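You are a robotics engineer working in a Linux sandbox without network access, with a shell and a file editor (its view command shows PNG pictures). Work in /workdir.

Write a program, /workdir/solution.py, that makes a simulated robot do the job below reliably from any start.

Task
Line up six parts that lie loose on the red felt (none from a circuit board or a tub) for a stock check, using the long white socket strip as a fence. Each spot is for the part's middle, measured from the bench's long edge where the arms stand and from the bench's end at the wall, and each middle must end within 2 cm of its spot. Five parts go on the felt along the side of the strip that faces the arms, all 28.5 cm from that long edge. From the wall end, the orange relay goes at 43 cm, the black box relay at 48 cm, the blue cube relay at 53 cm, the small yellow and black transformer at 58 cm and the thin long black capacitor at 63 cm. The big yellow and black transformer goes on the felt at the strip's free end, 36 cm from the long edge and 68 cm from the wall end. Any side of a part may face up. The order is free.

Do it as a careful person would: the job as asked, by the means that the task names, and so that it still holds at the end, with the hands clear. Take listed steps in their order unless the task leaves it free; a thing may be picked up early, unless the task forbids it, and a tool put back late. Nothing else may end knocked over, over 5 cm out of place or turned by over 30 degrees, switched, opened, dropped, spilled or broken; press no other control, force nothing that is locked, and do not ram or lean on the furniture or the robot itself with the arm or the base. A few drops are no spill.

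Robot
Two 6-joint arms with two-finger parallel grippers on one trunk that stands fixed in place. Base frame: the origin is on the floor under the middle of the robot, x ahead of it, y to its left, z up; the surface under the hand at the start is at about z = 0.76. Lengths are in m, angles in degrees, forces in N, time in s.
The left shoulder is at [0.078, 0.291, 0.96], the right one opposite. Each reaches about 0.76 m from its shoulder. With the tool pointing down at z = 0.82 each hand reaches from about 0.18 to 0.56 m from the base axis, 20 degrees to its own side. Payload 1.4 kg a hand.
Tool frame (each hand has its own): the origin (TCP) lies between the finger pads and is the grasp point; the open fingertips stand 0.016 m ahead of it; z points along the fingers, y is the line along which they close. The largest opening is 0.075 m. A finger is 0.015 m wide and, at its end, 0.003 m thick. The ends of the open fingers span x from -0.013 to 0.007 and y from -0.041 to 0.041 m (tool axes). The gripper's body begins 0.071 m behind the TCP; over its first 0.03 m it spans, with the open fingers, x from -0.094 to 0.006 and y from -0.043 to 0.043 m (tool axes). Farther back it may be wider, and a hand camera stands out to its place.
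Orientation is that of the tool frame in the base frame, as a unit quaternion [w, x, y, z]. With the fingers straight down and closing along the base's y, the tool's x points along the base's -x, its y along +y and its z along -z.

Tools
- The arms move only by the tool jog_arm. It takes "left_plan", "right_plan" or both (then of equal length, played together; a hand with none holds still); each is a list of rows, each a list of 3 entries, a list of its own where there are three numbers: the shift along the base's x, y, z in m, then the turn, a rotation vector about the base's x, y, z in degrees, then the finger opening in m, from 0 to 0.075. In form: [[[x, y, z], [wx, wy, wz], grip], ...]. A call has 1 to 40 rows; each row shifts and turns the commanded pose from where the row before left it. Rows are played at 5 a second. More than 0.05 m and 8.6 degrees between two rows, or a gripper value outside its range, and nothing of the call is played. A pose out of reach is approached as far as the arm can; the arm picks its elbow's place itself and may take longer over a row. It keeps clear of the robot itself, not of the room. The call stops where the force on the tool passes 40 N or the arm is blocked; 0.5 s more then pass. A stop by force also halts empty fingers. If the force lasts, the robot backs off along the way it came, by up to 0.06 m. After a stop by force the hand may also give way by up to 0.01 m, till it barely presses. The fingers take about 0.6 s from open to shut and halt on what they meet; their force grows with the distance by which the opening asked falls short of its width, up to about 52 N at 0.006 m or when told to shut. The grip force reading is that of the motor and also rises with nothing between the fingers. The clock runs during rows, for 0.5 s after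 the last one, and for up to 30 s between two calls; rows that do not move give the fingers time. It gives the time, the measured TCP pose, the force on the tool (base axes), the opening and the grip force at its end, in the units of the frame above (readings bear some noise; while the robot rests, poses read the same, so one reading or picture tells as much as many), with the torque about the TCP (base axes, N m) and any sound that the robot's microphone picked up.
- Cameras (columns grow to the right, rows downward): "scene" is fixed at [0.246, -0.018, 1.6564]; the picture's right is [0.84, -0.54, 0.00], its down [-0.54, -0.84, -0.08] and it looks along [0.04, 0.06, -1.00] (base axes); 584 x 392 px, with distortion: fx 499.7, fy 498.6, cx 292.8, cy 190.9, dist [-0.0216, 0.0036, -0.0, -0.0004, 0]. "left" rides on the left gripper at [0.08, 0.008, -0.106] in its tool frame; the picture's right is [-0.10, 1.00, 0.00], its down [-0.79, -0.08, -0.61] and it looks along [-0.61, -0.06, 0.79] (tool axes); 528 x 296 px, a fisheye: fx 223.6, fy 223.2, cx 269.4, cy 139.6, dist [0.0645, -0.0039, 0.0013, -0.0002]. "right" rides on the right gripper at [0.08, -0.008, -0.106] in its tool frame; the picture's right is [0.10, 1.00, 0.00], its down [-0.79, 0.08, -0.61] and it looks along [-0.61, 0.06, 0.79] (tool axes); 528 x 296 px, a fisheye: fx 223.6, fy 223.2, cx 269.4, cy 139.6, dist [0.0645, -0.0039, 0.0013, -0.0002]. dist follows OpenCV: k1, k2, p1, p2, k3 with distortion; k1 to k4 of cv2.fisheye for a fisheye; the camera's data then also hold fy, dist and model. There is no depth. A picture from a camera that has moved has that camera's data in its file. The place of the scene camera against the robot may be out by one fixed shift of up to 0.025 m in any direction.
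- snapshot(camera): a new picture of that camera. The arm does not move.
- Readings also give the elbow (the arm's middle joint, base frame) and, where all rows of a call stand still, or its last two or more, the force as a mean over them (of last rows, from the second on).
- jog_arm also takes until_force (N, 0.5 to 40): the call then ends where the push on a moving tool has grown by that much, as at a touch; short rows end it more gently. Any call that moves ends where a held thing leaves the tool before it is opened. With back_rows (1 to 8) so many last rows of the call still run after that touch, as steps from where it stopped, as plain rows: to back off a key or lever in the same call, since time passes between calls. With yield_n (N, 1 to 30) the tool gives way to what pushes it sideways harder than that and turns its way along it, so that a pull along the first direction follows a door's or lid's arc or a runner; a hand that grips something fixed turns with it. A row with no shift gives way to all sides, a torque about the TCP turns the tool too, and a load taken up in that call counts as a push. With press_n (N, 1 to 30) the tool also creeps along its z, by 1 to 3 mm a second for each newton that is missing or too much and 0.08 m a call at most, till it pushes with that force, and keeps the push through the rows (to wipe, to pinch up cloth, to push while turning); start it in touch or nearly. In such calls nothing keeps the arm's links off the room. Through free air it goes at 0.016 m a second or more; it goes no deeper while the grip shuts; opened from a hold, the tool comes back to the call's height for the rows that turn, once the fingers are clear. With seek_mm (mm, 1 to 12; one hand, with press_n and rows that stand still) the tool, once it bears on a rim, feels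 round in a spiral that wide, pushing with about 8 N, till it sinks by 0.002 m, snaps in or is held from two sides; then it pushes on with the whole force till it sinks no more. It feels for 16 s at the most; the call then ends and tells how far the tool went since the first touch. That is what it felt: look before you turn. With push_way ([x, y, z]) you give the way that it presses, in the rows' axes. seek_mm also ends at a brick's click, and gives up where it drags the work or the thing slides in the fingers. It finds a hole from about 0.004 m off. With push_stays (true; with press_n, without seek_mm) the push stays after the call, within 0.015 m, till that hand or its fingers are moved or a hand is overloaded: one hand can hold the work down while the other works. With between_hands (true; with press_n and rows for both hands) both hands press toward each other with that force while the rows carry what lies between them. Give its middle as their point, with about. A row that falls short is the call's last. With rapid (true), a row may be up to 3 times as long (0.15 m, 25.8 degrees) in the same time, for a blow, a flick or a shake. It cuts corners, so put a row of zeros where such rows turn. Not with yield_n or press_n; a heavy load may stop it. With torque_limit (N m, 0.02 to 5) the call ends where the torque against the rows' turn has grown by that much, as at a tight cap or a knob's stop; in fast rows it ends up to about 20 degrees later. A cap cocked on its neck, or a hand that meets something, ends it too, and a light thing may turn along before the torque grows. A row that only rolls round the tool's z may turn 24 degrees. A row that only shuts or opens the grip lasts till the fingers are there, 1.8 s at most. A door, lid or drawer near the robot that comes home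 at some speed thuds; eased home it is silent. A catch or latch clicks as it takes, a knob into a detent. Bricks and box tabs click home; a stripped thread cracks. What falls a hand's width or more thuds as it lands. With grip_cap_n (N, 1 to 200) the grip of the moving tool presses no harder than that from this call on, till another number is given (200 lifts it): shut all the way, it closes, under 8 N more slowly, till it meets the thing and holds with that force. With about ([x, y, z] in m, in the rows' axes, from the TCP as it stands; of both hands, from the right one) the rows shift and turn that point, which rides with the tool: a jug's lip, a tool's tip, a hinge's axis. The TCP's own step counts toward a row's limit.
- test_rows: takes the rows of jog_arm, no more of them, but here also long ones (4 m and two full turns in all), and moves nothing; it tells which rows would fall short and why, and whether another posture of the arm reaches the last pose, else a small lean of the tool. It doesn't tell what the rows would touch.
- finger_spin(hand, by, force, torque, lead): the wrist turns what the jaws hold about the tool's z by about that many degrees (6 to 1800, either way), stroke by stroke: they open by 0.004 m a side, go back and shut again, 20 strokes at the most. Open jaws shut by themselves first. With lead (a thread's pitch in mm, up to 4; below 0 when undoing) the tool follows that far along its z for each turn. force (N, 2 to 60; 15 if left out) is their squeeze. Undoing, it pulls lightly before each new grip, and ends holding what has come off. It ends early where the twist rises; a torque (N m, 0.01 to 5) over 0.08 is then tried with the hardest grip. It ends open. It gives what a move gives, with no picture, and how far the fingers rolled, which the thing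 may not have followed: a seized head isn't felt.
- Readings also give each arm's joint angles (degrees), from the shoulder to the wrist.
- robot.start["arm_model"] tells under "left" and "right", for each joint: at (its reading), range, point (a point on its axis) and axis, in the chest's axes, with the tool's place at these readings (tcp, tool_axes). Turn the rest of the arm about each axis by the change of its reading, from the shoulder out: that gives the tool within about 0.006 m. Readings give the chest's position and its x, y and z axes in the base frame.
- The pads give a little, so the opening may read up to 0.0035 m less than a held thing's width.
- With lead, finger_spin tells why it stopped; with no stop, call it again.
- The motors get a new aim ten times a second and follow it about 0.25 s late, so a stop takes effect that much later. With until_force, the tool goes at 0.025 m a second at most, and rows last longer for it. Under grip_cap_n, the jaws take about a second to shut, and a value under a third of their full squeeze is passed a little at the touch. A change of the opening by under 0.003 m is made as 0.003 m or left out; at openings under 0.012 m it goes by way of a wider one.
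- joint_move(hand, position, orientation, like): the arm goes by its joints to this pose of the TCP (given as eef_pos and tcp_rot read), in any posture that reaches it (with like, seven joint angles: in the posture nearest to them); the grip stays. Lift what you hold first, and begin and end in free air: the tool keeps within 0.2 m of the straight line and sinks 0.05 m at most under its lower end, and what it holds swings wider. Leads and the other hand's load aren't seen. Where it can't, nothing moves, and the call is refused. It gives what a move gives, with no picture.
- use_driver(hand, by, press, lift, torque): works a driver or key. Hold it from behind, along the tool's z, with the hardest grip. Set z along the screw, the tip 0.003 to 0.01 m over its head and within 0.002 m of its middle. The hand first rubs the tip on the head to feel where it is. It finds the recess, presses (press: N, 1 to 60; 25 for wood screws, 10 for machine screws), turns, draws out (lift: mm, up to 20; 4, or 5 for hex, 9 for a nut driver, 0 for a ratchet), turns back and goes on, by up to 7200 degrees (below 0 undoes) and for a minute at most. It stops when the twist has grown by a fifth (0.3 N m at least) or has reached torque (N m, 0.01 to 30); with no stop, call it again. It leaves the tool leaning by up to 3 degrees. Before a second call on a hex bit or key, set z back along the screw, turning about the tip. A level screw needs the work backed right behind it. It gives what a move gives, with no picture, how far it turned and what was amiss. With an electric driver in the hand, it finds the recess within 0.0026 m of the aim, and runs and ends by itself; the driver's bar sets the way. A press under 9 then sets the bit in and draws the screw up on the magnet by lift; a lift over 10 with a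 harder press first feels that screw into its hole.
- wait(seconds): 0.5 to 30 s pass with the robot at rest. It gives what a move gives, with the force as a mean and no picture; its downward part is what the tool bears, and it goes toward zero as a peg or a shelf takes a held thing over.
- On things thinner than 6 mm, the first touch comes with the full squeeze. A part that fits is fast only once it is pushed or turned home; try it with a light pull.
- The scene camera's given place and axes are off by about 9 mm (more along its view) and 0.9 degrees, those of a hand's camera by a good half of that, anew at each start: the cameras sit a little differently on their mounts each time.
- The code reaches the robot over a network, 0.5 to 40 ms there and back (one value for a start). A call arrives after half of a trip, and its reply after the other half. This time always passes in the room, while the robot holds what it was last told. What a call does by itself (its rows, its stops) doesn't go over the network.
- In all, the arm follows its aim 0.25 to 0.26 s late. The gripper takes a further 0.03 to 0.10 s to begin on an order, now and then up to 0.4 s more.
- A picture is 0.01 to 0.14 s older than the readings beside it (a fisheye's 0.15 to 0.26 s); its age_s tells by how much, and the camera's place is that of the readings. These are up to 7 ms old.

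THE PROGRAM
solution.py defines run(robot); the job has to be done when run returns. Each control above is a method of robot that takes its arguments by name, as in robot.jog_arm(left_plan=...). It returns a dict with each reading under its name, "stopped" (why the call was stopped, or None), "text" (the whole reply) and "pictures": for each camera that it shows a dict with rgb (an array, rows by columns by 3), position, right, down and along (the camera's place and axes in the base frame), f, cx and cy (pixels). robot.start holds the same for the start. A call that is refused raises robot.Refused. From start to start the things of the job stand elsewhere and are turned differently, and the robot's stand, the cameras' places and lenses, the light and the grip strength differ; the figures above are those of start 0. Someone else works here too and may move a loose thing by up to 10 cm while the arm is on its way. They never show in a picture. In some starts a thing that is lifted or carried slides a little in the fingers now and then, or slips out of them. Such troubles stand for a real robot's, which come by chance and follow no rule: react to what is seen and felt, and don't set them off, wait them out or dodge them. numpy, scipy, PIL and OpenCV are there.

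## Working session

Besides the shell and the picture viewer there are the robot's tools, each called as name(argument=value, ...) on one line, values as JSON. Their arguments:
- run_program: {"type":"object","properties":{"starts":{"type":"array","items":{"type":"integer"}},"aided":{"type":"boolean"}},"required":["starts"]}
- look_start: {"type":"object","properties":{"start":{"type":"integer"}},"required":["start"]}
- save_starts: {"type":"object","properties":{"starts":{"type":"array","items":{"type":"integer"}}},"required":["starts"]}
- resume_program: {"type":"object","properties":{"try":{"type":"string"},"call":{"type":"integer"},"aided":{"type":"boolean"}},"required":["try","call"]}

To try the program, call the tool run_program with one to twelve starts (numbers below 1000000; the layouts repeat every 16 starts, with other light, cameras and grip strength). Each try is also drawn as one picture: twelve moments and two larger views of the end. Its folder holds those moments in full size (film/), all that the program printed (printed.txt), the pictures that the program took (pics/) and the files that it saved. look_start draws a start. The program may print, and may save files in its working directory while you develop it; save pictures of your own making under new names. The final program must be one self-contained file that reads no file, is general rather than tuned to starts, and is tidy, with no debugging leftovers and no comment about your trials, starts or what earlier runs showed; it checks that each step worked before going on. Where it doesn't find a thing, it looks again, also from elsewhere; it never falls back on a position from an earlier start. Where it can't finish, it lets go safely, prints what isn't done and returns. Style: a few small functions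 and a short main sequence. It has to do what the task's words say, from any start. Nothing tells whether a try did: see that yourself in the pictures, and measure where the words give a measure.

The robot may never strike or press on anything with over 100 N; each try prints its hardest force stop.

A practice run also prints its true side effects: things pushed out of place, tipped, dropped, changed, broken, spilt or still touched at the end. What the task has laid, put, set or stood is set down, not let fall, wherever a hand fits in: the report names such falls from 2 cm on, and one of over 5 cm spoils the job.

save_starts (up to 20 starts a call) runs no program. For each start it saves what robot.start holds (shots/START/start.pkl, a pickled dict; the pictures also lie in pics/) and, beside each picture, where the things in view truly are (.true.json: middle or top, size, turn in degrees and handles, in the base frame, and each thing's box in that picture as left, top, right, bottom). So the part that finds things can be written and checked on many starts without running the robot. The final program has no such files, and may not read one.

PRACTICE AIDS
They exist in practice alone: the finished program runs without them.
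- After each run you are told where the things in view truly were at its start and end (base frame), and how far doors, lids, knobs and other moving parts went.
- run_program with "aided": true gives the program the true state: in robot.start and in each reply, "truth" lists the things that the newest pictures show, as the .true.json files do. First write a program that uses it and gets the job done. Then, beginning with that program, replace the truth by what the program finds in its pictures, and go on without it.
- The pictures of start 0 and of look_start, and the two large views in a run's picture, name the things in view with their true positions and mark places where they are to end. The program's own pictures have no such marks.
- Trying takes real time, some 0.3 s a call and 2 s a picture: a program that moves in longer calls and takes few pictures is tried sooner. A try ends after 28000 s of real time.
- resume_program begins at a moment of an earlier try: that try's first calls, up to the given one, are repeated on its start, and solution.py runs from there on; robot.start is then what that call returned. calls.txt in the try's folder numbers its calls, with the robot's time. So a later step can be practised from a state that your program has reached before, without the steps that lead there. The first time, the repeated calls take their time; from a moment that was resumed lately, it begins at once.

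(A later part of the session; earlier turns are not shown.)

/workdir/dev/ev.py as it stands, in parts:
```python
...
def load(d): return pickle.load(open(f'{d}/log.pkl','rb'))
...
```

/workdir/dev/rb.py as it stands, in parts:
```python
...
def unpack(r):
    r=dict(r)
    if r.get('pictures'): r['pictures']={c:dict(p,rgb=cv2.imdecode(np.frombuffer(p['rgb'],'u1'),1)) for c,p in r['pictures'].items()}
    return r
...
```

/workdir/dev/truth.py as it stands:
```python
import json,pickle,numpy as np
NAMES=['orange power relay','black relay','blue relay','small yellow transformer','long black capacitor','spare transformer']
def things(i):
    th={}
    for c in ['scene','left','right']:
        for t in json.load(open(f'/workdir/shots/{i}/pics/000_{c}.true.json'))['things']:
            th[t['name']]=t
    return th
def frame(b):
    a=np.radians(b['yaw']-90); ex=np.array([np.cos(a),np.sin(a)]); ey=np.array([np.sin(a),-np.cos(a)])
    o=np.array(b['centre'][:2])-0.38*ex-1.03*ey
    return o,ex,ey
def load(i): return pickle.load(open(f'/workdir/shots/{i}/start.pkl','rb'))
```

```bash
cd /workdir/dev; cat p3.py; cat devtail.py; cat build.sh
```

```text
# ---------------------------------------------------------------- planning

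@dataclass
class Plan:
    cost: float
    arm: Arm
    part: Part
    pick: np.ndarray
    place: np.ndarray
    width: float


def combinations(*values):
    return [grid.ravel() for grid in np.meshgrid(*values)]


def hand_points(width, slack):
    """Tool-frame points on the wedge-shaped fingers, opened round each width, and on the camera."""
    depth, along, outward, side = combinations([0, 0.008, 0.016, 0.027, 0.04, 0.055, 0.07], [0, 0.3, 0.65, 1],
                                               [0, 1], [-1, 1])
    across = side * (np.asarray(width)[..., None] / 2 + outward * (slack + 0.003 + 0.5 * depth))
    fingers = np.stack(np.broadcast_arrays(0.007 - along * (0.02 + 0.7 * depth), across, 0.016 - depth), -1)
    camera = CAMERA + np.transpose(combinations([-0.018, 0.018], [-0.025, 0, 0.025], [0.015, -0.02, -0.06]))
    body = np.transpose(combinations([-0.094, -0.05, 0.006], [-0.045, 0.045], [-0.071]))
    rest = np.r_[camera, body]
    return np.concatenate([fingers, np.broadcast_to(rest, fingers.shape[:-2] + rest.shape)], -2)


def load_points(part):
    """Points round the foot of a part that is held in line with the hand: (ahead, aside, up)."""
    half = part.size[:2] / 2 if part.slender else part.size[[0, 0]] / 2
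    return np.transpose(combinations([-1, 0, 1], [-1, 0, 1], [0])) * np.r_[half, 0]


def grip_poses(part, places, headings, leans):
    """Tool poses that put the pads on either side of a part, with the fingertips just clear of the felt."""
    turn = tool_turn(headings, leans)
    lowest = (turn[:, 2] @ np.transpose([(0.007, 0, 0.016), (-0.013, 0, 0.016)])).min(1)
    tip_height = max(0.003, part.size[2] - 0.017)
    return rigid(turn, np.c_[places - 0.01 * turn[:, :2, 2], FELT + tip_height - lowest])


def hover(poses):
    """Drawn back along the fingers to where the hand camera sees the place well."""
    poses = poses.copy()
    poses[..., :3, 3] += poses[..., :3, 2] * HOVER_HEIGHT / poses[..., 2:3, 2]
    return poses


def reach_cost(world, arm, poses):
    room = np.minimum(arm.solve(poses)[1], arm.solve(hover(poses))[1] + 3)
    other = next(a for a in world.arms if a is not arm)
    apart = np.linalg.norm(poses[:, :2, 3] - rest_pose(world, other)[:2, 3], axis=1)
    cost = 3 * ramp(room, 22, 5) + 4 * ramp(apart, 0.26, 0.19) + np.abs(tool_angles(poses)[:, 1] - 20) / 25
    return np.where((room > 5) & (apart > 0.19), cost, np.inf)


def gap_cost(gap):
    return np.where(gap > 0, 5 * ramp(gap, 0.008, 0), np.inf)


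def pick_options(world, arm, part):
    """Grips on the part where it lies: poses, the widths they close on and their costs."""
    twists, leans = combinations(np.arange(-180, 180, 15), np.arange(-30, 50, 5))
    headings = (part.stay.yaw + twists + 180) % 360 - 180
    centre, (cos, sin) = part.stay.centre, np.abs([np.cos(np.radians(twists)), np.sin(np.radians(twists))])
    poses = grip_poses(part, centre[:2], headings, leans)
    widths = sin * part.size[0] + cos * part.size[1]
    # Close square to the faces: across a slender part, and else on the ends, which carry no pins.
    cost = 8 * sin * cos + (20 * sin ** 2 if part.slender else 0.7 * cos ** 2)
    cost += reach_cost(world, arm, poses) + np.where(np.abs(headings) < 165, 0, np.inf)
    cost += np.abs(headings - tool_angles(arm.pose())[0]) / 150
    for used, heading in part.tried:
        cost += 1 + 2 * (used is arm) * (np.abs(headings - heading) < 35)
    poses, widths, cost = (array[cost < 15] for array in (poses, widths, cost))
    eyes = carry(hover(poses), CAMERA[None])
    sight = centre + (eyes - centre) * np.linspace(0.1, 0.6, 11)[:, None]
    cost += gap_cost(world.clearance(carry(poses, hand_points(widths, GRIP_SLACK)), part))
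    return poses, widths, cost + 5 * ramp(world.clearance(sight, part), 0.008, -0.004)


def place_options(world, arm, part, targets, target_costs):
    """Ways to set the part down at one of some bench places: poses and their costs."""
    which, headings, leans = combinations(np.arange(len(targets)), np.arange(-150, 151, 15), np.arange(-30, 50, 5))
    places = world.bench.locate(targets)[which]
    poses = grip_poses(part, places, headings, leans)
    cost = reach_cost(world, arm, poses) + target_costs[which]
    poses, places, headings, cost = (array[np.isfinite(cost)] for array in (poses, places, headings, cost))
    width = part.size[1 if part.slender else 0]
    load = np.c_[places, np.full(len(places), FELT)][:, None] + load_points(part) @ about_z(-headings)
    points = np.concatenate([carry(poses, hand_points(width, RELEASE_SLACK)), load], 1)
    return poses, cost + gap_cost(world.clearance(points, part))


def way_is_clear(world, part, pick, place, width):
    path = waypoints(raised(pick, CARRY_HEIGHT), raised(place, CARRY_HEIGHT), 0.01)
    foot = np.r_[part.stay.centre[:2], FELT] + load_points(part) @ about_z(-tool_angles(pick)[0])
    points = np.r_[hand_points(width, 0), carry(np.linalg.inv(pick), foot)]
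    return world.clearance(carry(path, points), part).min() > 0.002


def plan_move(world, arm, part, targets, target_costs):
    """The cheapest way for this arm to take the part to one of the targets, or None."""
    picks, widths, pick_costs = pick_options(world, arm, part)
    if not np.isfinite(pick_costs).any():
        return None
    places, place_costs = place_options(world, arm, part, targets, target_costs)
    if not len(places):
        return None
    (pick_headings, pick_leans, _), (place_headings, place_leans, _) = tool_angles(picks).T, tool_angles(places).T
    tipping = np.abs(pick_leans[:, None] - place_leans)
    costs = (pick_costs[:, None] + place_costs + np.where(tipping < 16, tipping / 6, np.inf)
             + np.abs(pick_headings[:, None] - place_headings) / 200)
    for best in np.argsort(costs, axis=None)[:60]:
        i, j = np.unravel_index(best, costs.shape)
        place = raised(places[j], 0.5 * part.size[0] * np.sin(np.radians(tipping[i, j])))
        if np.isfinite(costs[i, j]) and way_is_clear(world, part, picks[i], place, widths[i]):
            return Plan(costs[i, j], arm, part, picks[i], place, widths[i])
    return None


def plan_to_spot(world, arm, part):
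    nudges = np.array([(0, 0), (-5, 0), (0, 4), (0, -4), (-9, 0), (0, 7), (0, -7), (-6, 5), (-6, -5)]) / 1000
    return plan_move(world, arm, part, part.spot + nudges, np.linalg.norm(nudges, axis=1) / 0.003)


def plan_aside(world, arm, part):
    """To open felt in the middle, from where the part is easier to take and is in nothing's way."""
    targets = np.transpose(combinations([0.12, 0.18], np.arange(0.44, 0.72, 0.05)))
    targets = targets[np.linalg.norm(targets - world.bench.measure(part.stay.centre), axis=1) > 0.05]
    return plan_move(world, arm, part, targets, np.linalg.norm(targets - part.spot, axis=1) / 0.05)


def cheapest(plans):
    return min(filter(None, plans), key=lambda plan: plan.cost - 200 * plan.part.size[2], default=None)


# ---------------------------------------------------------------- looking and handling

def rest_pose(world, arm):
    """Up and out to the arm's own side, but well off the wall."""
    places = np.c_[np.full(4, 0.28), np.sign(arm.base[1]) * np.array([0.3, 0.26, 0.22, 0.18])]
    clear = [place for place in places if world.bench and world.bench.measure(place)[1] > 0.285]
    return rigid(tool_turn(0, 10), np.r_[clear[0] if clear else places[-1], 0.98])


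def rest(world, arm):
    if arm.distance_to(rest_pose(world, arm)) > 0.03:
        arm.move(rest_pose(world, arm), step=0.04)


def look_from(world, arm, pose):
    for other in world.arms:
        if other is not arm:
            rest(world, other)
    arm.move(pose, step=0.04)
    if arm.read("opening") < OPEN - 0.003:
        arm.set_fingers(OPEN)
    world.add(arm.photograph())
    return world.views[-1]


def viewpoint(world, arm, spot, turn, lean, height):
    """A pose in easy reach from which the hand camera looks toward a place on the bench."""
    target = np.r_[world.bench.locate(np.array(spot)), FELT]
    way = target[:2] - arm.base
    tool = tool_turn(np.degrees(np.arctan2(way[1], way[0])) + turn, lean)
    sight = tool @ (-0.34, 0, 0.94)
    place = target + sight * height / sight[2] - tool @ CAMERA
    place[:2] = world.bench.locate(np.maximum(world.bench.measure(place), (-np.inf, 0.3)))
    out = np.maximum(place[:2], (0.26, -np.inf)) - arm.base
    place[:2] = arm.base + unit(out) * np.clip(np.linalg.norm(out), 0.27, 0.4 + lean / 400)
    return rigid(tool, place)


VIEWPOINTS = [((0.29, 0.49), 0, 25, 0.21), ((0.31, 0.64), 0, 25, 0.21), ((0.20, 0.56), 55, 10, 0.28),
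              ((0.20, 0.56), -55, 10, 0.28), ((0.15, 0.68), -30, 20, 0.22), ((0.20, 0.30), 40, 15, 0.30)]


def get_bearings(world):
    """Look round until the bench's corner is known, then all over the felt with both hands."""
    rest(world, world.arms[0])
    for aside, headings in ((0.17, (-60, 0, 60)), (0.27, (-100, 0, 100))):
        for arm, heading in itertools.product(world.arms, headings):
            look_from(world, arm, rigid(tool_turn(heading, 15), (0.34, np.sign(arm.base[1]) * aside, 0.98)))
        world.find_bench()
        if world.bench:
            for arm, view in itertools.product(world.arms[::-1], VIEWPOINTS):
                look_from(world, arm, viewpoint(world, arm, *view))
            world.find_bench()
            return


def count_parts(world, swing):
    """Look over the felt until every part has been seen afresh; returns those that were not."""
    fresh, unseen = [], world.parts
    for arm, (spot, turn, lean, height) in itertools.product(world.arms, VIEWPOINTS):
        if unseen:
            fresh.append(look_from(world, arm, viewpoint(world, arm, spot, turn + swing, lean, height)))
            unseen = [part for part in world.parts if not any(part.seen_in(view) for view in fresh)]
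    return unseen


def line_up_on(world, plan, planner):
    """Hover over the part and look, planning anew until the grip rests on a close picture."""
    for _ in range(4):
        view = look_from(world, plan.arm, hover(plan.pick))
        if not plan.part.seen_in(view):
            return None
        sighting = plan.part.stay.sightings[-1]
        plan.part.stay.centre = sighting.centre
        plan = planner(world, plan.arm, plan.part)
        if not plan or (plan.arm.distance_to(hover(plan.pick)) < 0.05 and sighting.distance < 0.32
                        and np.linalg.norm(turn_between(plan.arm.pose(), plan.pick)) < 35):
            return plan
    return None


def lower(arm, goal):
    """Come straight down, the last stretch slowly; True if the hand got there or met the felt just short of it."""
    arm.move(raised(goal, 0.015), step=0.012, within=0.004)
    if not arm.move(goal, step=0.005, within=0.003, tries=1) and arm.distance_to(goal) < 0.01:
        arm.move(goal, tries=1)
    return arm.distance_to(goal) < 0.0065


def holds(arm, part):
    return part.size.min() - 0.006 < arm.read("opening") < np.hypot(*part.size[:2]) + 0.003


def let_go(arm):
    arm.set_fingers(arm.read("opening") + 2 * RELEASE_SLACK + 0.002)
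    arm.move(raised(arm.pose(), CARRY_HEIGHT), step=0.01)


def transfer(world, plan):
    """Pick the part up and set it down as planned; False if any step fails."""
    arm, part = plan.arm, plan.part
    arm.move(hover(plan.pick))
    arm.set_fingers(plan.width + 2 * GRIP_SLACK)
    if not (arm.move(raised(plan.pick, CARRY_HEIGHT), step=0.02, within=0.005, tries=3) and lower(arm, plan.pick)):
        arm.move(raised(plan.pick, CARRY_HEIGHT), step=0.01)
        return False
    arm.set_fingers(0)
    in_hand, part.stay = carry(np.linalg.inv(plan.pick), part.stay.centre[None]), None
    arrived = all(holds(arm, part) and arm.move(raised(pose, CARRY_HEIGHT), step=step, within=0.008, tries=3)
                  for pose, step in ((plan.pick, 0.008), (plan.place, 0.02)))
    if holds(arm, part):
        if not arrived:
            arm.move(raised(plan.pick, CARRY_HEIGHT), step=0.02)
        lower(arm, plan.place if arrived else plan.pick)
    done = holds(arm, part) and arrived
    if done:
        world.note(part, Stay(carry(arm.pose(), in_hand)[0]))
    let_go(arm)
    return done


def handle(world, plan, planner):
    """One attempt at a part, ending with a look at the result."""
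    arm, part, heading = plan.arm, plan.part, tool_angles(plan.pick)[0]
    plan = line_up_on(world, plan, planner)
    part.tried.append((arm, heading))
    if plan:
        transfer(world, plan)
        look_from(world, arm, hover(raised(arm.pose(), -CARRY_HEIGHT)))


def next_move(world):
    """The best move to a spot, else one that makes room, with the planner that found it."""
    world.map_obstacles()
    parts = [part for part in world.parts if part.stay and not world.on_spot(part) and len(part.tried) < 8]
    for planner in (plan_to_spot, plan_aside):
        plan = cheapest(planner(world, arm, part) for arm in world.arms for part in parts)
        if plan:
            return plan, planner
    return None


def line_up(world):
    """Work until a fresh count shows every part on its spot; returns the parts that it does not."""
    for swing in (0, 25, -25, 45, -45) * 2:
        located = [part for part in world.parts if part.stay]
        while all(part.stay for part in located) and (move := next_move(world)):
            handle(world, *move)
        unseen = count_parts(world, swing)
        undone = [part for part in world.parts if part in unseen or not world.on_spot(part)]
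        if not undone:
            break
    return undone


def run(robot):
    world = World([Arm(robot, "left"), Arm(robot, "right")], wanted_parts())
    get_bearings(world)
    undone = line_up(world) if world.bench else world.parts
    for arm in world.arms:
        rest(world, arm)
    for part in undone:
        print(f"Not done: the {part.name} was not seen on its spot.")


# ================================================================ DEV ONLY
import pickle as _pickle, time as _time, traceback as _tb, copy as _copy
np.set_printoptions(precision=3, suppress=True, linewidth=200)
_EV = []
_ST = dict(robot=None, depth=0)


def _ev(*a):
    r = _ST["robot"]
    _EV.append(f"[{len(r.log):3d} t{r.now:6.1f}] " + "  " * _ST["depth"] + " ".join(str(x) for x in a))


def _pack(reply):
    out = dict(reply)
    if out.get("pictures"):
        out["pictures"] = {c: dict(p, rgb=cv2.imencode(".png", np.ascontiguousarray(p["rgb"]))[1].tobytes()) for c, p in out["pictures"].items()}
    return out


class _Proxy:
    def __init__(self, robot):
        self._r, self.start, self.Refused, self.log, self.now = robot, robot.start, robot.Refused, [], 0.0
        self.world = None

    def __getattr__(self, name):
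        def call(**kw):
            try:
                reply = getattr(self._r, name)(**kw)
            except self.Refused as e:
                _ev("REFUSED", name, e)
                raise
            self.log.append((name, kw, _pack(reply)))
            self.now = reply.get("time_s", self.now)
            if reply.get("stopped"):
                _ev("STOPPED", name, reply["stopped"], {k: v for k, v in kw.items() if "plan" not in k})
            return reply
        return call


def _pose(p):
    return f"{np.round(p[:3, 3] * 1000).astype(int).tolist()} {np.round(tool_angles(p)).astype(int).tolist()}"


def _show(x):
    if isinstance(x, Plan):
        return f"<{x.part.name} {x.arm.side} cost {x.cost:.1f} pick {_pose(x.pick)} place {_pose(x.place)} w {x.width * 1000:.0f}>"
    if isinstance(x, np.ndarray) and x.shape == (4, 4):
        return _pose(x)
    if isinstance(x, Arm):
        return x.side
    if isinstance(x, Part):
        return x.name
    if isinstance(x, (World, View)):
        return ""
    if isinstance(x, (list, tuple)):
        return "(" + ", ".join(_show(y) for y in x) + ")"
    return getattr(x, "__name__", None) or (f"{x:.4g}" if isinstance(x, float) else str(x))


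def _trace(fn, after=None, pre=True):
    def wrapped(*a, **k):
        if pre:
            _ev(fn.__name__, *map(_show, a), *(f"{n}={_show(v)}" for n, v in k.items()))
        _ST["depth"] += 1
        try:
            out = fn(*a, **k)
        finally:
            _ST["depth"] -= 1
        text = after(out, *a, **k) if after else _show(out)
        if text:
            _ev("->" if pre else "*", fn.__name__, text)
        return out
    wrapped.__name__ = fn.__name__
    return wrapped


def _after_move(out, arm, goal, **k):
    return (f"{arm.side} {_pose(goal)} ok={out} miss {np.round((arm.pose() - goal)[:3, 3] * 1000, 1)} "
            f"rot {np.linalg.norm(turn_between(arm.pose(), goal)):.1f} F {arm.read('wrist_force')} open {arm.read('opening') * 1000:.1f}")


def _after_add(out, world, view):
    _ST["robot"].world = world
    seen = [f"{p.name[:5]}{p.stay.sightings[-1].match:.2f}{np.round(p.stay.centre[:2] * 1000).astype(int).tolist()}y{p.stay.yaw:.0f}"
            + ("NEW" if len(p.stay.sightings) == 1 else "") for p in world.parts if p.seen_in(view)]
    return f"#{len(world.views) - 1} {view.arm.side} " + " ".join(seen) + " lost:" + ",".join(p.name for p in world.parts if not p.stay)


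Arm.move = _trace(Arm.move, _after_move, pre=False)
Arm.set_fingers = _trace(Arm.set_fingers, lambda o, arm, w, **k: f"{arm.side} {w * 1000:.1f} -> {arm.read('opening') * 1000:.1f} force {arm.read('gripper_force')} F {arm.read('wrist_force')}", pre=False)
World.add = _trace(World.add, _after_add, pre=False)
World.find_bench = _trace(World.find_bench, lambda o, w: str(w.bench and w.bench.values), pre=False)
for _n in ("get_bearings", "count_parts", "line_up_on", "lower", "transfer", "handle", "next_move", "let_go"):
    if _n in globals():
        globals()[_n] = _trace(globals()[_n])
_run = run


def run(robot):
    r = _ST["robot"] = _Proxy(robot)
    t0 = _time.time()
    try:
        _run(r)
    except Exception:
        print(_tb.format_exc()[-1500:])
    w = r.world
    if w is not None:
        for arm in w.arms:
            _ev("errors", arm.side, np.round(arm.errors * np.r_[[1] * 6, [1000] * 3, [1] * 3, [1000] * 3, 1, 1], 1))
        if w.bench:
            _ev("bench", w.bench.values)
            for p in w.parts:
                _ev("final", p.name, p.stay and (np.round(p.stay.centre * 1000, 1), np.round((w.bench.measure(p.stay.centre) - p.spot) * 1000, 1)))
    if type(robot).__name__ != "Replay":
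        open("events.txt", "w").write("\n".join(_EV) + "\n")
        _pickle.dump((_pack(r.start), r.log), open("log.pkl", "wb"))
        n = sum("] " in e and e.split("] ", 1)[1].lstrip().startswith("transfer") for e in _EV)
        print(f"calls {len(r.log)} views {len(w.views) if w else 0} transfers {n} stops {sum('STOPPED' in e or 'REFUSED' in e for e in _EV)} robot {r.now:.0f}s real {_time.time() - t0:.0f}s")
#!/bin/bash
cd /workdir/dev
cat p1.py p2.py p3.py > sol.py
cat sol.py devtail.py > soldev.py
if [ "$1" = final ]; then cp sol.py ../solution.py; else cp soldev.py ../solution.py; fi
python -c "import ast;ast.parse(open('/workdir/solution.py').read())"; wc -l sol.py
```

```bash
cd /workdir; awk -F'[][]' '{split($2,a," "); if (a[1]>=56 && a[1]<=130) print}' runs/010_start44/events.txt | cut -c1-230; cat dev/ev.py; cat dev/pics.py
```

```text
[ 56 t 115.0]   * add #16 left capac0.86[351, -35]y90 big t0.88[491, -114]y125 lost:
[ 57 t 122.6]   * move left [317, 217, 978] [37, 15, 0] ok=True miss [-2.2 -0.8  0. ] rot 0.3 F [-1.3 -0.9 -2.2] open 75.0
[ 59 t 123.6]   * add #17 left black0.79[392, 106]y0 small0.92[403, 15]y150 lost:
[ 59 t 123.6]   * find_bench [ 0.194  0.586 -0.206]
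[ 59 t 123.6] -> get_bearings None
[ 59 t 123.6] next_move 
[ 59 t 123.6] -> next_move (<orange relay left cost 1.0 pick [319, 96, 780] [5, 20, 0] place [475, 155, 780] [0, 20, 0] w 25>, plan_to_spot)
[ 59 t 123.6] handle  <orange relay left cost 1.0 pick [319, 96, 780] [5, 20, 0] place [475, 155, 780] [0, 20, 0] w 25> plan_to_spot
[ 59 t 123.6]   line_up_on  <orange relay left cost 1.0 pick [319, 96, 780] [5, 20, 0] place [475, 155, 780] [0, 20, 0] w 25> plan_to_spot
[ 60 t 136.6]     * move left [279, 92, 890] [5, 20, 0] ok=True miss [ 0.8  0.1 -0.9] rot 0.2 F [-0.3  0.8  2. ] open 75.0
[ 62 t 137.6]     * add #18 left orang0.95[323, 96]y0 black0.83[392, 106]y0 blue 0.85[248, 24]y155 small0.83[403, 15]y150 capac0.88[351, -34]y90 big t0.87[491, -113]y125 lost:
[ 62 t 137.6]   -> line_up_on <orange relay left cost 0.8 pick [320, 97, 780] [0, 20, 0] place [474, 158, 780] [0, 20, 0] w 25>
[ 62 t 137.6]   transfer  <orange relay left cost 0.8 pick [320, 97, 780] [0, 20, 0] place [474, 158, 780] [0, 20, 0] w 25>
[ 63 t 140.9]     * move left [280, 97, 890] [0, 20, 0] ok=True miss [ 0.  -0.2  0.7] rot 0.3 F [ 1.6 -3.1  0.6] open 75.0
[ 64 t 144.0]     * set_fingers left 41.0 -> 42.0 force 0.1 F [-0.7  0.4 -1.4]
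[ 65 t 146.8]     * move left [320, 97, 816] [0, 20, 0] ok=True miss [-2.5  1.2 -2. ] rot 1.0 F [-2.6  1.8  1.1] open 42.0
[ 65 t 146.8]     lower left [320, 97, 780] [0, 20, 0]
[ 66 t 148.7]       * move left [320, 97, 795] [0, 20, 0] ok=True miss [ 1.5 -1.1  0.8] rot 0.4 F [0.4 0.3 1.8] open 42.0
[ 67 t 151.1]       * move left [320, 97, 780] [0, 20, 0] ok=True miss [-0.3 -0.3  0.7] rot 0.4 F [0.5 0.4 1.8] open 42.0
[ 67 t 151.1]     -> lower True
[ 68 t 153.2]     * set_fingers left 0.0 -> 27.7 force 15.5 F [0.1 0.7 1.6]
[ 69 t 156.0]     * move left [320, 97, 816] [0, 20, 0] ok=True miss [ 0.5  1.  -0.2] rot 0.5 F [-0.5 -0.8 -3.4] open 27.7
[ 70 t 159.9]     * move left [474, 158, 816] [0, 20, 0] ok=True miss [ 0.3 -0.8 -0.3] rot 0.4 F [-5.3  0.8 -0.2] open 27.7
[ 70 t 159.9]     lower left [474, 158, 780] [0, 20, 0]
[ 71 t 161.8]       * move left [474, 158, 795] [0, 20, 0] ok=True miss [-2.9  1.2 -1.6] rot 0.6 F [-3.6  0.3  0.6] open 27.7
[ 72 t 164.2]       * move left [474, 158, 780] [0, 20, 0] ok=False miss [ 2.3 -2.1  2.9] rot 0.8 F [ 1.2 -0.5  2.6] open 27.7
[ 73 t 165.8]       * move left [474, 158, 780] [0, 20, 0] ok=True miss [0.8 0.3 1. ] rot 0.4 F [ 0.6 -0.1  2.2] open 27.7
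[ 73 t 165.8]     -> lower True
[ 73 t 165.8]     let_go left
[ 74 t 167.1]       * set_fingers left 39.7 -> 39.6 force 0.1 F [-0.5 -0.5  1.5]
[ 75 t 169.7]       * move left [475, 158, 817] [1, 20, 0] ok=True miss [-1.3  1.3 -4. ] rot 0.7 F [ 0.  -0.9 -2.2] open 39.6
[ 75 t 169.7]     -> let_go None
[ 75 t 169.7]   -> transfer True
[ 76 t 171.8]   * move left [435, 159, 887] [1, 19, 0] ok=True miss [-0.7  0.2 -0.1] rot 0.5 F [ 2.6  0.5 -1.3] open 39.6
[ 77 t 173.2]   * set_fingers left 75.0 -> 74.8 force 0.0 F [ 0.2  1.7 -1.1]
[ 79 t 174.2]   * add #19 left black0.67[392, 107]y0 small0.90[403, 15]y150 capac0.84[351, -34]y90 big t0.83[491, -114]y125 lost:orange relay
[ 79 t 174.2] -> handle None
[ 79 t 174.2] count_parts  0
[ 80 t 178.0]   * move left [400, 138, 908] [-26, 25, 0] ok=True miss [ 2.9 -1.6  1.9] rot 0.7 F [ 2.4 -0.9 -0.4] open 74.8
[ 82 t 179.0]   * add #20 left black0.79[392, 107]y0 small0.92[403, 15]y150 capac0.84[351, -34]y90 big t0.87[491, -114]y125 lost:orange relay
[ 83 t 182.3]   * move left [422, 12, 908] [-39, 25, 0] ok=True miss [0.4 1.4 1.1] rot 0.5 F [-4.3  4.1 -1.7] open 74.8
[ 85 t 183.4]   * add #21 left  lost:orange relay
[ 86 t 188.4]   * move left [331, 12, 950] [16, 10, 0] ok=True miss [ 0.6 -1.2 -1.4] rot 0.3 F [ 3.7 -3.7  0.2] open 74.8
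[ 88 t 189.5]   * add #22 left black0.86[392, 107]y0 small0.92[403, 16]y150 capac0.90[351, -34]y90 big t0.87[491, -113]y125 lost:orange relay
[ 89 t 196.5]   * move left [397, 93, 950] [-94, 10, 0] ok=True miss [ 0.  -1.2  0.4] rot 0.7 F [-1.   0.1 -1. ] open 74.8
[ 91 t 197.6]   * add #23 left black0.83[392, 107]y0 blue 0.86[248, 24]y155 small0.82[403, 16]y150 capac0.81[351, -34]y90 lost:orange relay
[ 92 t 201.1]   * move left [334, -18, 908] [-84, 20, 0] ok=True miss [-0.6  1.6  0. ] rot 0.3 F [ 1.1 -0.6 -0.2] open 74.8
[ 94 t 202.2]   * add #24 left capac0.87[351, -34]y90 big t0.88[491, -113]y125 lost:orange relay
[ 95 t 209.9]   * move left [319, 223, 978] [38, 15, 0] ok=True miss [ 0.  -0.4  0.3] rot 0.2 F [ 1.6 -0.7 -1.1] open 74.8
[ 97 t 210.9]   * add #25 left black0.81[392, 107]y0 small0.85[403, 16]y150 lost:orange relay
[ 98 t 214.7]   * move left [280, 300, 980] [0, 10, 0] ok=True miss [ 0.8 -0.4  1. ] rot 0.2 F [ 2.  -1.2  0.7] open 74.8
[ 99 t 218.6]   * move right [396, 18, 908] [44, 25, 0] ok=True miss [ 0.3  0.6 -0.2] rot 0.5 F [-3.2 -3.8 -1.4] open 75.0
[101 t 219.7]   * add #26 right black0.87[392, 107]y0 lost:orange relay
[102 t 222.8]   * move right [422, -95, 908] [30, 25, 0] ok=True miss [-1.7 -0.4 -1.8] rot 0.6 F [7.  4.6 1.4] open 75.0
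[104 t 223.8]   * add #27 right black0.86[392, 107]y0 small0.89[403, 16]y150 big t0.89[491, -113]y125 lost:orange relay
[105 t 229.2]   * move right [395, -38, 950] [100, 10, 0] ok=True miss [ 1.8 -0.5  1.7] rot 0.4 F [-0.6 -2.1 -0.9] open 75.0
[107 t 230.2]   * add #28 right black0.82[392, 106]y0 blue 0.86[248, 24]y155 small0.95[403, 15]y150 capac0.85[351, -34]y90 lost:orange relay
[108 t 237.3]   * move right [324, 33, 950] [-10, 10, 0] ok=True miss [ 0.4  1.6 -0.4] rot 0.1 F [-1.3 -2.8 -0.5] open 75.0
[110 t 238.3]   * add #29 right black0.84[392, 107]y0 small0.91[403, 15]y150 capac0.85[351, -34]y90 lost:orange relay
[111 t 241.9]   * move right [270, -99, 908] [7, 20, 0] ok=True miss [-0.8  1.   1. ] rot 0.4 F [3.4 3.3 0. ] open 75.0
[113 t 242.9]   * add #30 right black0.81[392, 107]y0 blue 0.94[248, 24]y155 capac0.87[351, -34]y90 big t0.85[491, -114]y125 lost:orange relay
[114 t 249.7]   * move right [316, 55, 978] [101, 15, 0] ok=True miss [ 0.1 -2.  -0.1] rot 0.4 F [-6.3 -9.4 -4.6] open 75.0
[116 t 250.8]   * add #31 right black0.84[392, 107]y0 lost:orange relay
[116 t 250.8] -> count_parts (orange relay)
[116 t 250.8] next_move 
[116 t 250.8] -> next_move (<black relay left cost 0.7 pick [389, 107, 780] [0, 20, 0] place [474, 110, 780] [0, 20, 0] w 14>, plan_to_spot)
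[116 t 250.8] handle  <black relay left cost 0.7 pick [389, 107, 780] [0, 20, 0] place [474, 110, 780] [0, 20, 0] w 14> plan_to_spot
[116 t 250.8]   line_up_on  <black relay left cost 0.7 pick [389, 107, 780] [0, 20, 0] place [474, 110, 780] [0, 20, 0] w 14> plan_to_spot
[117 t 262.9]     * move right [280, -300, 980] [0, 10, 0] ok=True miss [-0.2 -0.3  0.5] rot 0.5 F [3.  1.3 2.1] open 75.0
[118 t 266.0]     * move left [349, 107, 890] [0, 20, 0] ok=True miss [-0.1  1.6 -1.4] rot 0.5 F [ 0.2 -0.6  0.2] open 74.8
[120 t 267.1]     * add #32 left black0.82[392, 107]y0 small0.92[403, 16]y150 capac0.89[351, -34]y90 big t0.89[492, -113]y125 lost:orange relay
[120 t 267.1]   -> line_up_on <black relay left cost 0.7 pick [389, 106, 780] [0, 20, 0] place [474, 110, 780] [0, 20, 0] w 14>
[120 t 267.1]   transfer  <black relay left cost 0.7 pick [389, 106, 780] [0, 20, 0] place [474, 110, 780] [0, 20, 0] w 14>
[121 t 270.1]     * move left [349, 106, 890] [0, 20, 0] ok=True miss [-0.7  0.1 -0.1] rot 0.4 F [ 0.3  1.1 -0.9] open 74.8
[122 t 273.9]     * set_fingers left 30.0 -> 29.9 force 0.1 F [-0.9  1.3 -0.1]
[123 t 276.6]     * move left [389, 106, 816] [0, 20, 0] ok=True miss [-0.9 -0.5  0.6] rot 0.2 F [-3.5  1.2  1.4] open 29.9
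[123 t 276.6]     lower left [389, 106, 780] [0, 20, 0]
[124 t 278.6]       * move left [389, 106, 795] [0, 20, 0] ok=True miss [0.8 0.  0. ] rot 0.5 F [-0.4 -0.4  1.4] open 29.9
[125 t 280.9]       * move left [389, 106, 780] [0, 20, 0] ok=True miss [-0.7 -0.5  0.1] rot 0.3 F [-0.2 -1.1  1.8] open 29.9
[125 t 280.9]     -> lower True
[126 t 283.1]     * set_fingers left 0.0 -> 14.3 force 16.4 F [-2.1  0.7  1.7]
[127 t 285.9]     * move left [389, 106, 816] [0, 20, 0] ok=True miss [-0.3  0.8 -1.4] rot 0.2 F [-0.3 -0.3 -2.8] open 14.3
[128 t 288.6]     * move left [474, 110, 816] [0, 20, 0] ok=True miss [-0.4 -0.6  2.6] rot 0.3 F [-5.   1.6  0.8] open 14.3
[128 t 288.6]     lower left [474, 110, 780] [0, 20, 0]
[129 t 290.6]       * move left [474, 110, 795] [0, 20, 0] ok=True miss [ 0.7 -0.6  0.8] rot 0.4 F [-0.3  0.4  2.5] open 14.3
[130 t 292.9]       * move left [474, 110, 780] [0, 20, 0] ok=True miss [0.8 0.3 0.6] rot 0.5 F [-0.7 -0.1  2.3] open 14.3
[130 t 292.9]     -> lower True
[130 t 292.9]     let_go left
import pickle,sys,numpy as np,glob,re
from truth import NAMES,frame
np.set_printoptions(precision=1,suppress=True,linewidth=200)
SPOTS=np.array([(.285,.43),(.285,.48),(.285,.53),(.285,.58),(.285,.63),(.36,.68)])
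def load(d): return pickle.load(open(f'{d}/log.pkl','rb'))
def track(d):
    start,log=load(d); last={}
    for k,(n,kw,r) in enumerate([('s',{},start)]+log):
        t=r.get('truth')
        if isinstance(t,dict): t=t.get('things')
        for th in t or []:
            if th['name'] in NAMES:
                v=np.r_[np.array(th['centre'])*1000,th['yaw'],th.get('tilt',0)]
                if th['name'] not in last or np.abs(v-last[th['name']]).max()>0.6:
                    yield k,th['name'],v,n
                    last[th['name']]=v
if __name__=='__main__':
    for k,n,v,c in track('/workdir/runs/'+sys.argv[1]):
        if len(sys.argv)<3 or sys.argv[2] in n: print(k,c,n,v)
import sys,pickle,cv2,numpy as np
from rb import unpack
start,log=pickle.load(open(f'/workdir/runs/{sys.argv[1]}/log.pkl','rb'))
ims=[]
for k in map(int,sys.argv[2:]):
    while log[k-1][0]!='snapshot': k+=1
    im=list(unpack(log[k-1][2])['pictures'].values())[0]['rgb'][...,::-1].copy(); cv2.putText(im,str(k),(3,15),0,.5,(0,255,0),1); ims.append(im)
while len(ims)%2: ims.append(ims[0]*0)
cv2.imwrite('/workdir/dev/t.png',np.vstack([np.hstack(ims[k:k+2]) for k in range(0,len(ims),2)]))
```

```bash
cd /workdir/dev; python ev.py 010_start44 orange | head -60
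```

```text
0 s orange power relay [321.  98. 770.   2.   0.]
68 jog_arm orange power relay [322. 100. 770.  -1.   0.]
69 jog_arm orange power relay [321. 101. 806.  -1.   1.]
70 jog_arm orange power relay [476. 160. 805.  -1.   0.]
71 jog_arm orange power relay [472. 162. 783.  -1.   1.]
72 jog_arm orange power relay [478. 160. 772.  -2.   0.]
73 jog_arm orange power relay [476. 160. 770.  -1.   1.]
74 jog_arm orange power relay [476. 155. 770.  -1.   0.]
75 jog_arm orange power relay [474. 155. 798.  -4.  14.]
76 jog_arm orange power relay [436. 157. 872.  -4.  14.]
77 jog_arm orange power relay [434. 141. 871.  -4.  17.]
80 jog_arm orange power relay [392. 117. 894. -30.  17.]
81 wait orange power relay [392. 117. 894. -30.  18.]
83 jog_arm orange power relay [406.  -4. 892. -43.  20.]
86 jog_arm orange power relay [335.  -8. 930.  11.  34.]
89 jog_arm orange power relay [366.  98. 933. -99.  34.]
92 jog_arm orange power relay [305. -16. 890. -88.  25.]
93 wait orange power relay [305. -16. 890. -88.  26.]
95 jog_arm orange power relay [331. 207. 961.  33.  31.]
98 jog_arm orange power relay [276. 278. 962.  -5.  35.]
99 jog_arm orange power relay [276. 279. 962.  -5.  35.]
103 wait orange power relay [275. 279. 962.  -5.  35.]
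117 jog_arm orange power relay [275. 279. 961.  -5.  36.]
118 jog_arm orange power relay [347.  87. 872.  -5.  27.]
121 jog_arm orange power relay [347.  86. 873.  -4.  28.]
122 jog_arm orange power relay [246.  55. 770. -91.   0.]
226 jog_arm orange power relay [245.  55. 770. -91.   0.]
227 jog_arm orange power relay [246.  55. 807. -90.   0.]
228 jog_arm orange power relay [470. 162. 807.  -1.   1.]
229 jog_arm orange power relay [471. 162. 787.   0.   1.]
230 jog_arm orange power relay [471. 163. 772.   0.   1.]
231 jog_arm orange power relay [472. 161. 770.   3.   0.]
```

```bash
cd /workdir/dev; python pics.py 010_start44 62 78 82 88 120 130 && python -c "
import cv2
im=cv2.imread('t.png'); cv2.imwrite('t.png',cv2.resize(im,None,fx=1.4,fy=1.4,interpolation=cv2.INTER_CUBIC))"; ls ../runs/010_start44 ../runs/010_start44/film
```

```text
../runs/010_start44:
calls.txt
events.txt
film
film.png
log.pkl
pics
printed.txt
solution.py

../runs/010_start44/film:
00_0s.png
01_26s.png
02_49s.png
03_80s.png
04_109s.png
05_144s.png
06_182s.png
07_237s.png
08_297s.png
09_406s.png
10_516s.png
11_610s.png
```

View /workdir/dev/t.png

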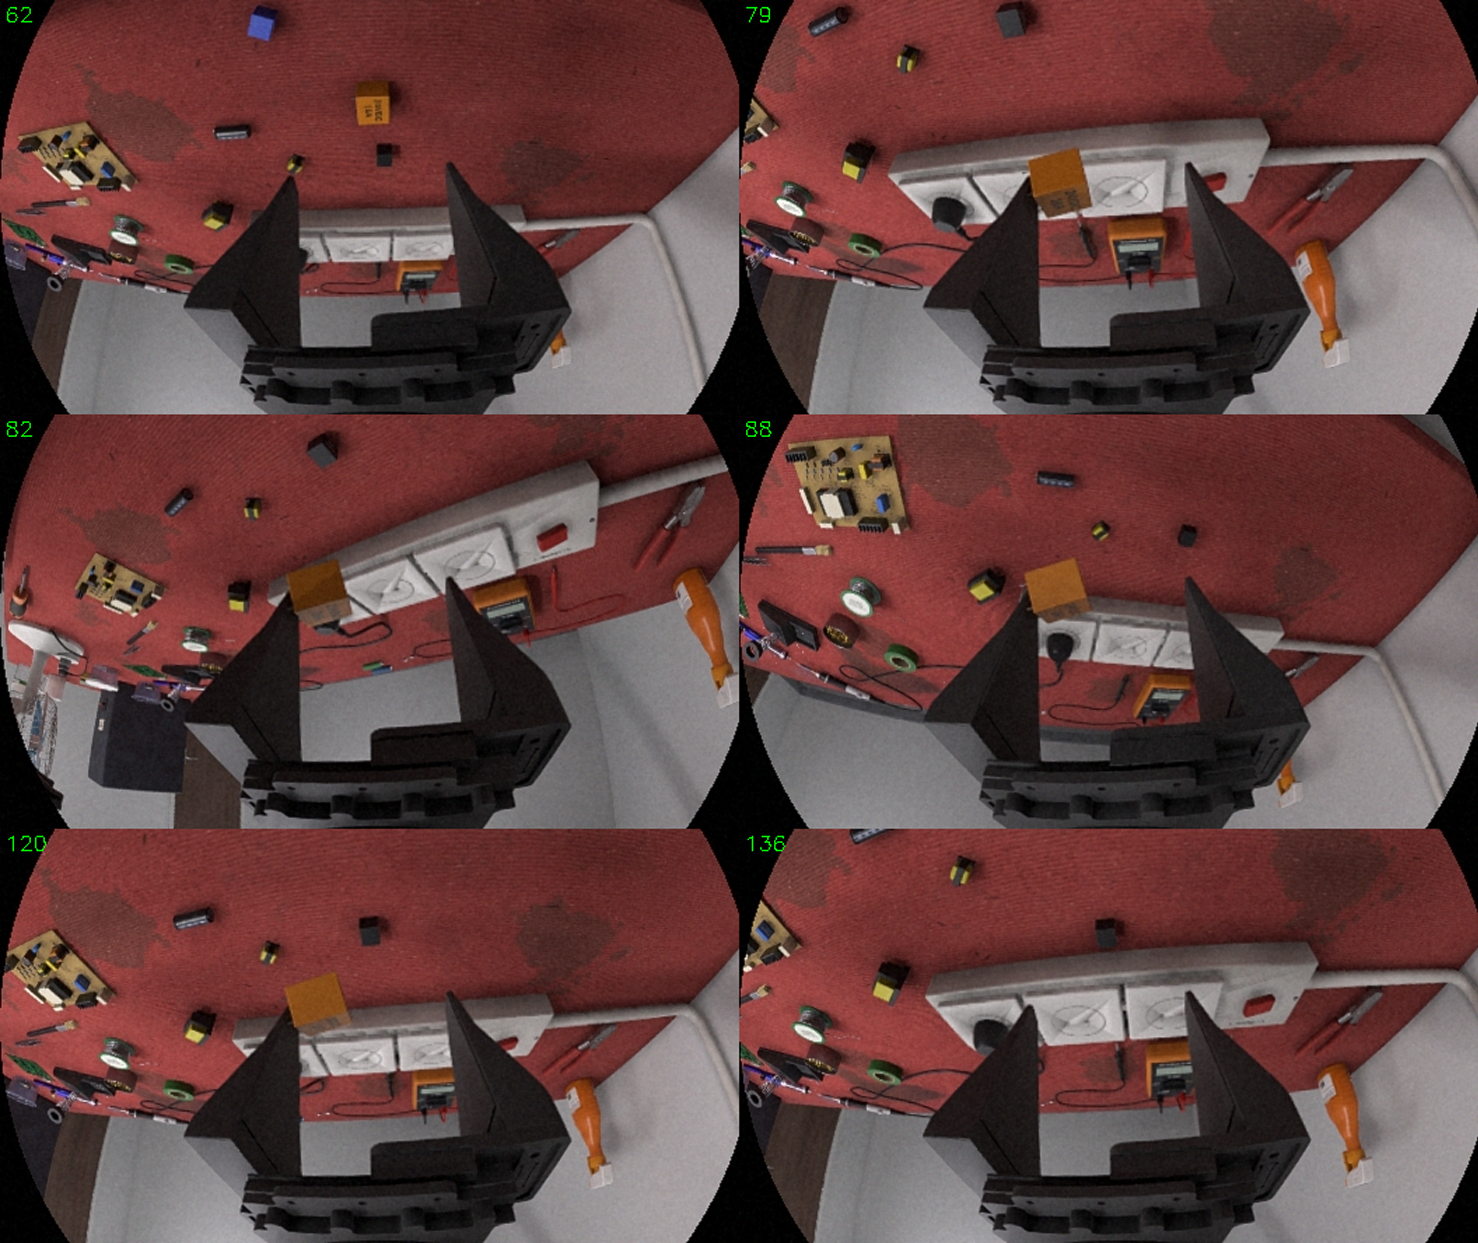

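```bash
cd /workdir/dev; cat > z.py <<'E'
import sys,pickle,cv2,numpy as np
from rb import unpack
start,log=pickle.load(open(f'/workdir/runs/010_start44/log.pkl','rb'))
ims=[]
for k,(x,y) in ((62,(267,74)),(79,(225,130)),(88,(222,125)),(91,(222,125)),(97,(222,125)),(120,(222,125))):
    im=list(unpack(log[k-1][2])['pictures'].values())[0]['rgb'][...,::-1]
    c=im[max(y-40,0):y+40,x-40:x+40]
    c=np.clip((c/255.)**0.6*255,0,255).astype('u1')
    ims.append(cv2.resize(c,(480,480),interpolation=cv2.INTER_CUBIC))
cv2.imwrite('t.png',np.vstack([np.hstack(ims[:3]),np.hstack(ims[3:])]))
E
python z.py; python - <<'E'
import json,glob
t=json.load(open(glob.glob('/workdir/shots/0/pics/*scene.true.json')[0])) if glob.glob('/workdir/shots/0/pics/*scene.true.json') else None
if t is None: print(glob.glob('/workdir/shots/0/*'))
else:
    t=t['things'] if isinstance(t,dict) else t
    for th in t:
        if any(k in th['name'] for k in ('relay','transformer','capacitor')): print(th)
E
```

```text
{'name': 'orange power relay', 'centre': [0.265, 0.206, 0.77], 'size': [0.029, 0.029, 0.02], 'yaw': 48.0, 'tilt': 0, 'foot_top_z': [0.76, 0.78], 'box': [220, 99, 239, 119]}
{'name': 'blue relay', 'centre': [0.287, 0.034, 0.767], 'size': [0.016, 0.015, 0.015], 'yaw': 121.0, 'tilt': 0, 'foot_top_z': [0.76, 0.775], 'box': [286, 177, 298, 189]}
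{'name': 'small yellow transformer', 'centre': [0.395, 0.012, 0.767], 'size': [0.016, 0.013, 0.014], 'yaw': -160.0, 'tilt': 0, 'foot_top_z': [0.76, 0.774], 'box': [344, 156, 354, 166]}
{'name': 'black relay', 'centre': [0.39, 0.11, 0.767], 'size': [0.015, 0.019, 0.014], 'yaw': 90.0, 'tilt': 0, 'foot_top_z': [0.76, 0.774], 'box': [311, 110, 324, 124]}
{'name': 'long black capacitor', 'centre': [0.35, -0.03, 0.766], 'size': [0.013, 0.013, 0.034], 'yaw': -180.0, 'tilt': 90, 'foot_top_z': [0.758, 0.774], 'box': [333, 184, 349, 204]}
{'name': 'spare transformer', 'centre': [0.381, -0.138, 0.775], 'size': [0.036, 0.032, 0.03], 'yaw': -118.0, 'tilt': 0, 'foot_top_z': [0.76, 0.79]}
{'name': 'yellow box capacitor', 'centre': [0.348, -0.23, 0.77], 'size': [0.007, 0.016, 0.012], 'yaw': 90.0, 'tilt': 0, 'foot_top_z': [0.764, 0.776]}
{'name': 'blue box capacitor', 'centre': [0.387, -0.218, 0.77], 'size': [0.007, 0.017, 0.013], 'yaw': 90.0, 'tilt': 0, 'foot_top_z': [0.763, 0.777]}
{'name': 'brown can capacitor', 'centre': [0.33, -0.262, 0.77], 'size': [0.012, 0.012, 0.014], 'yaw': 90.0, 'tilt': 0, 'foot_top_z': [0.763, 0.777]}
```

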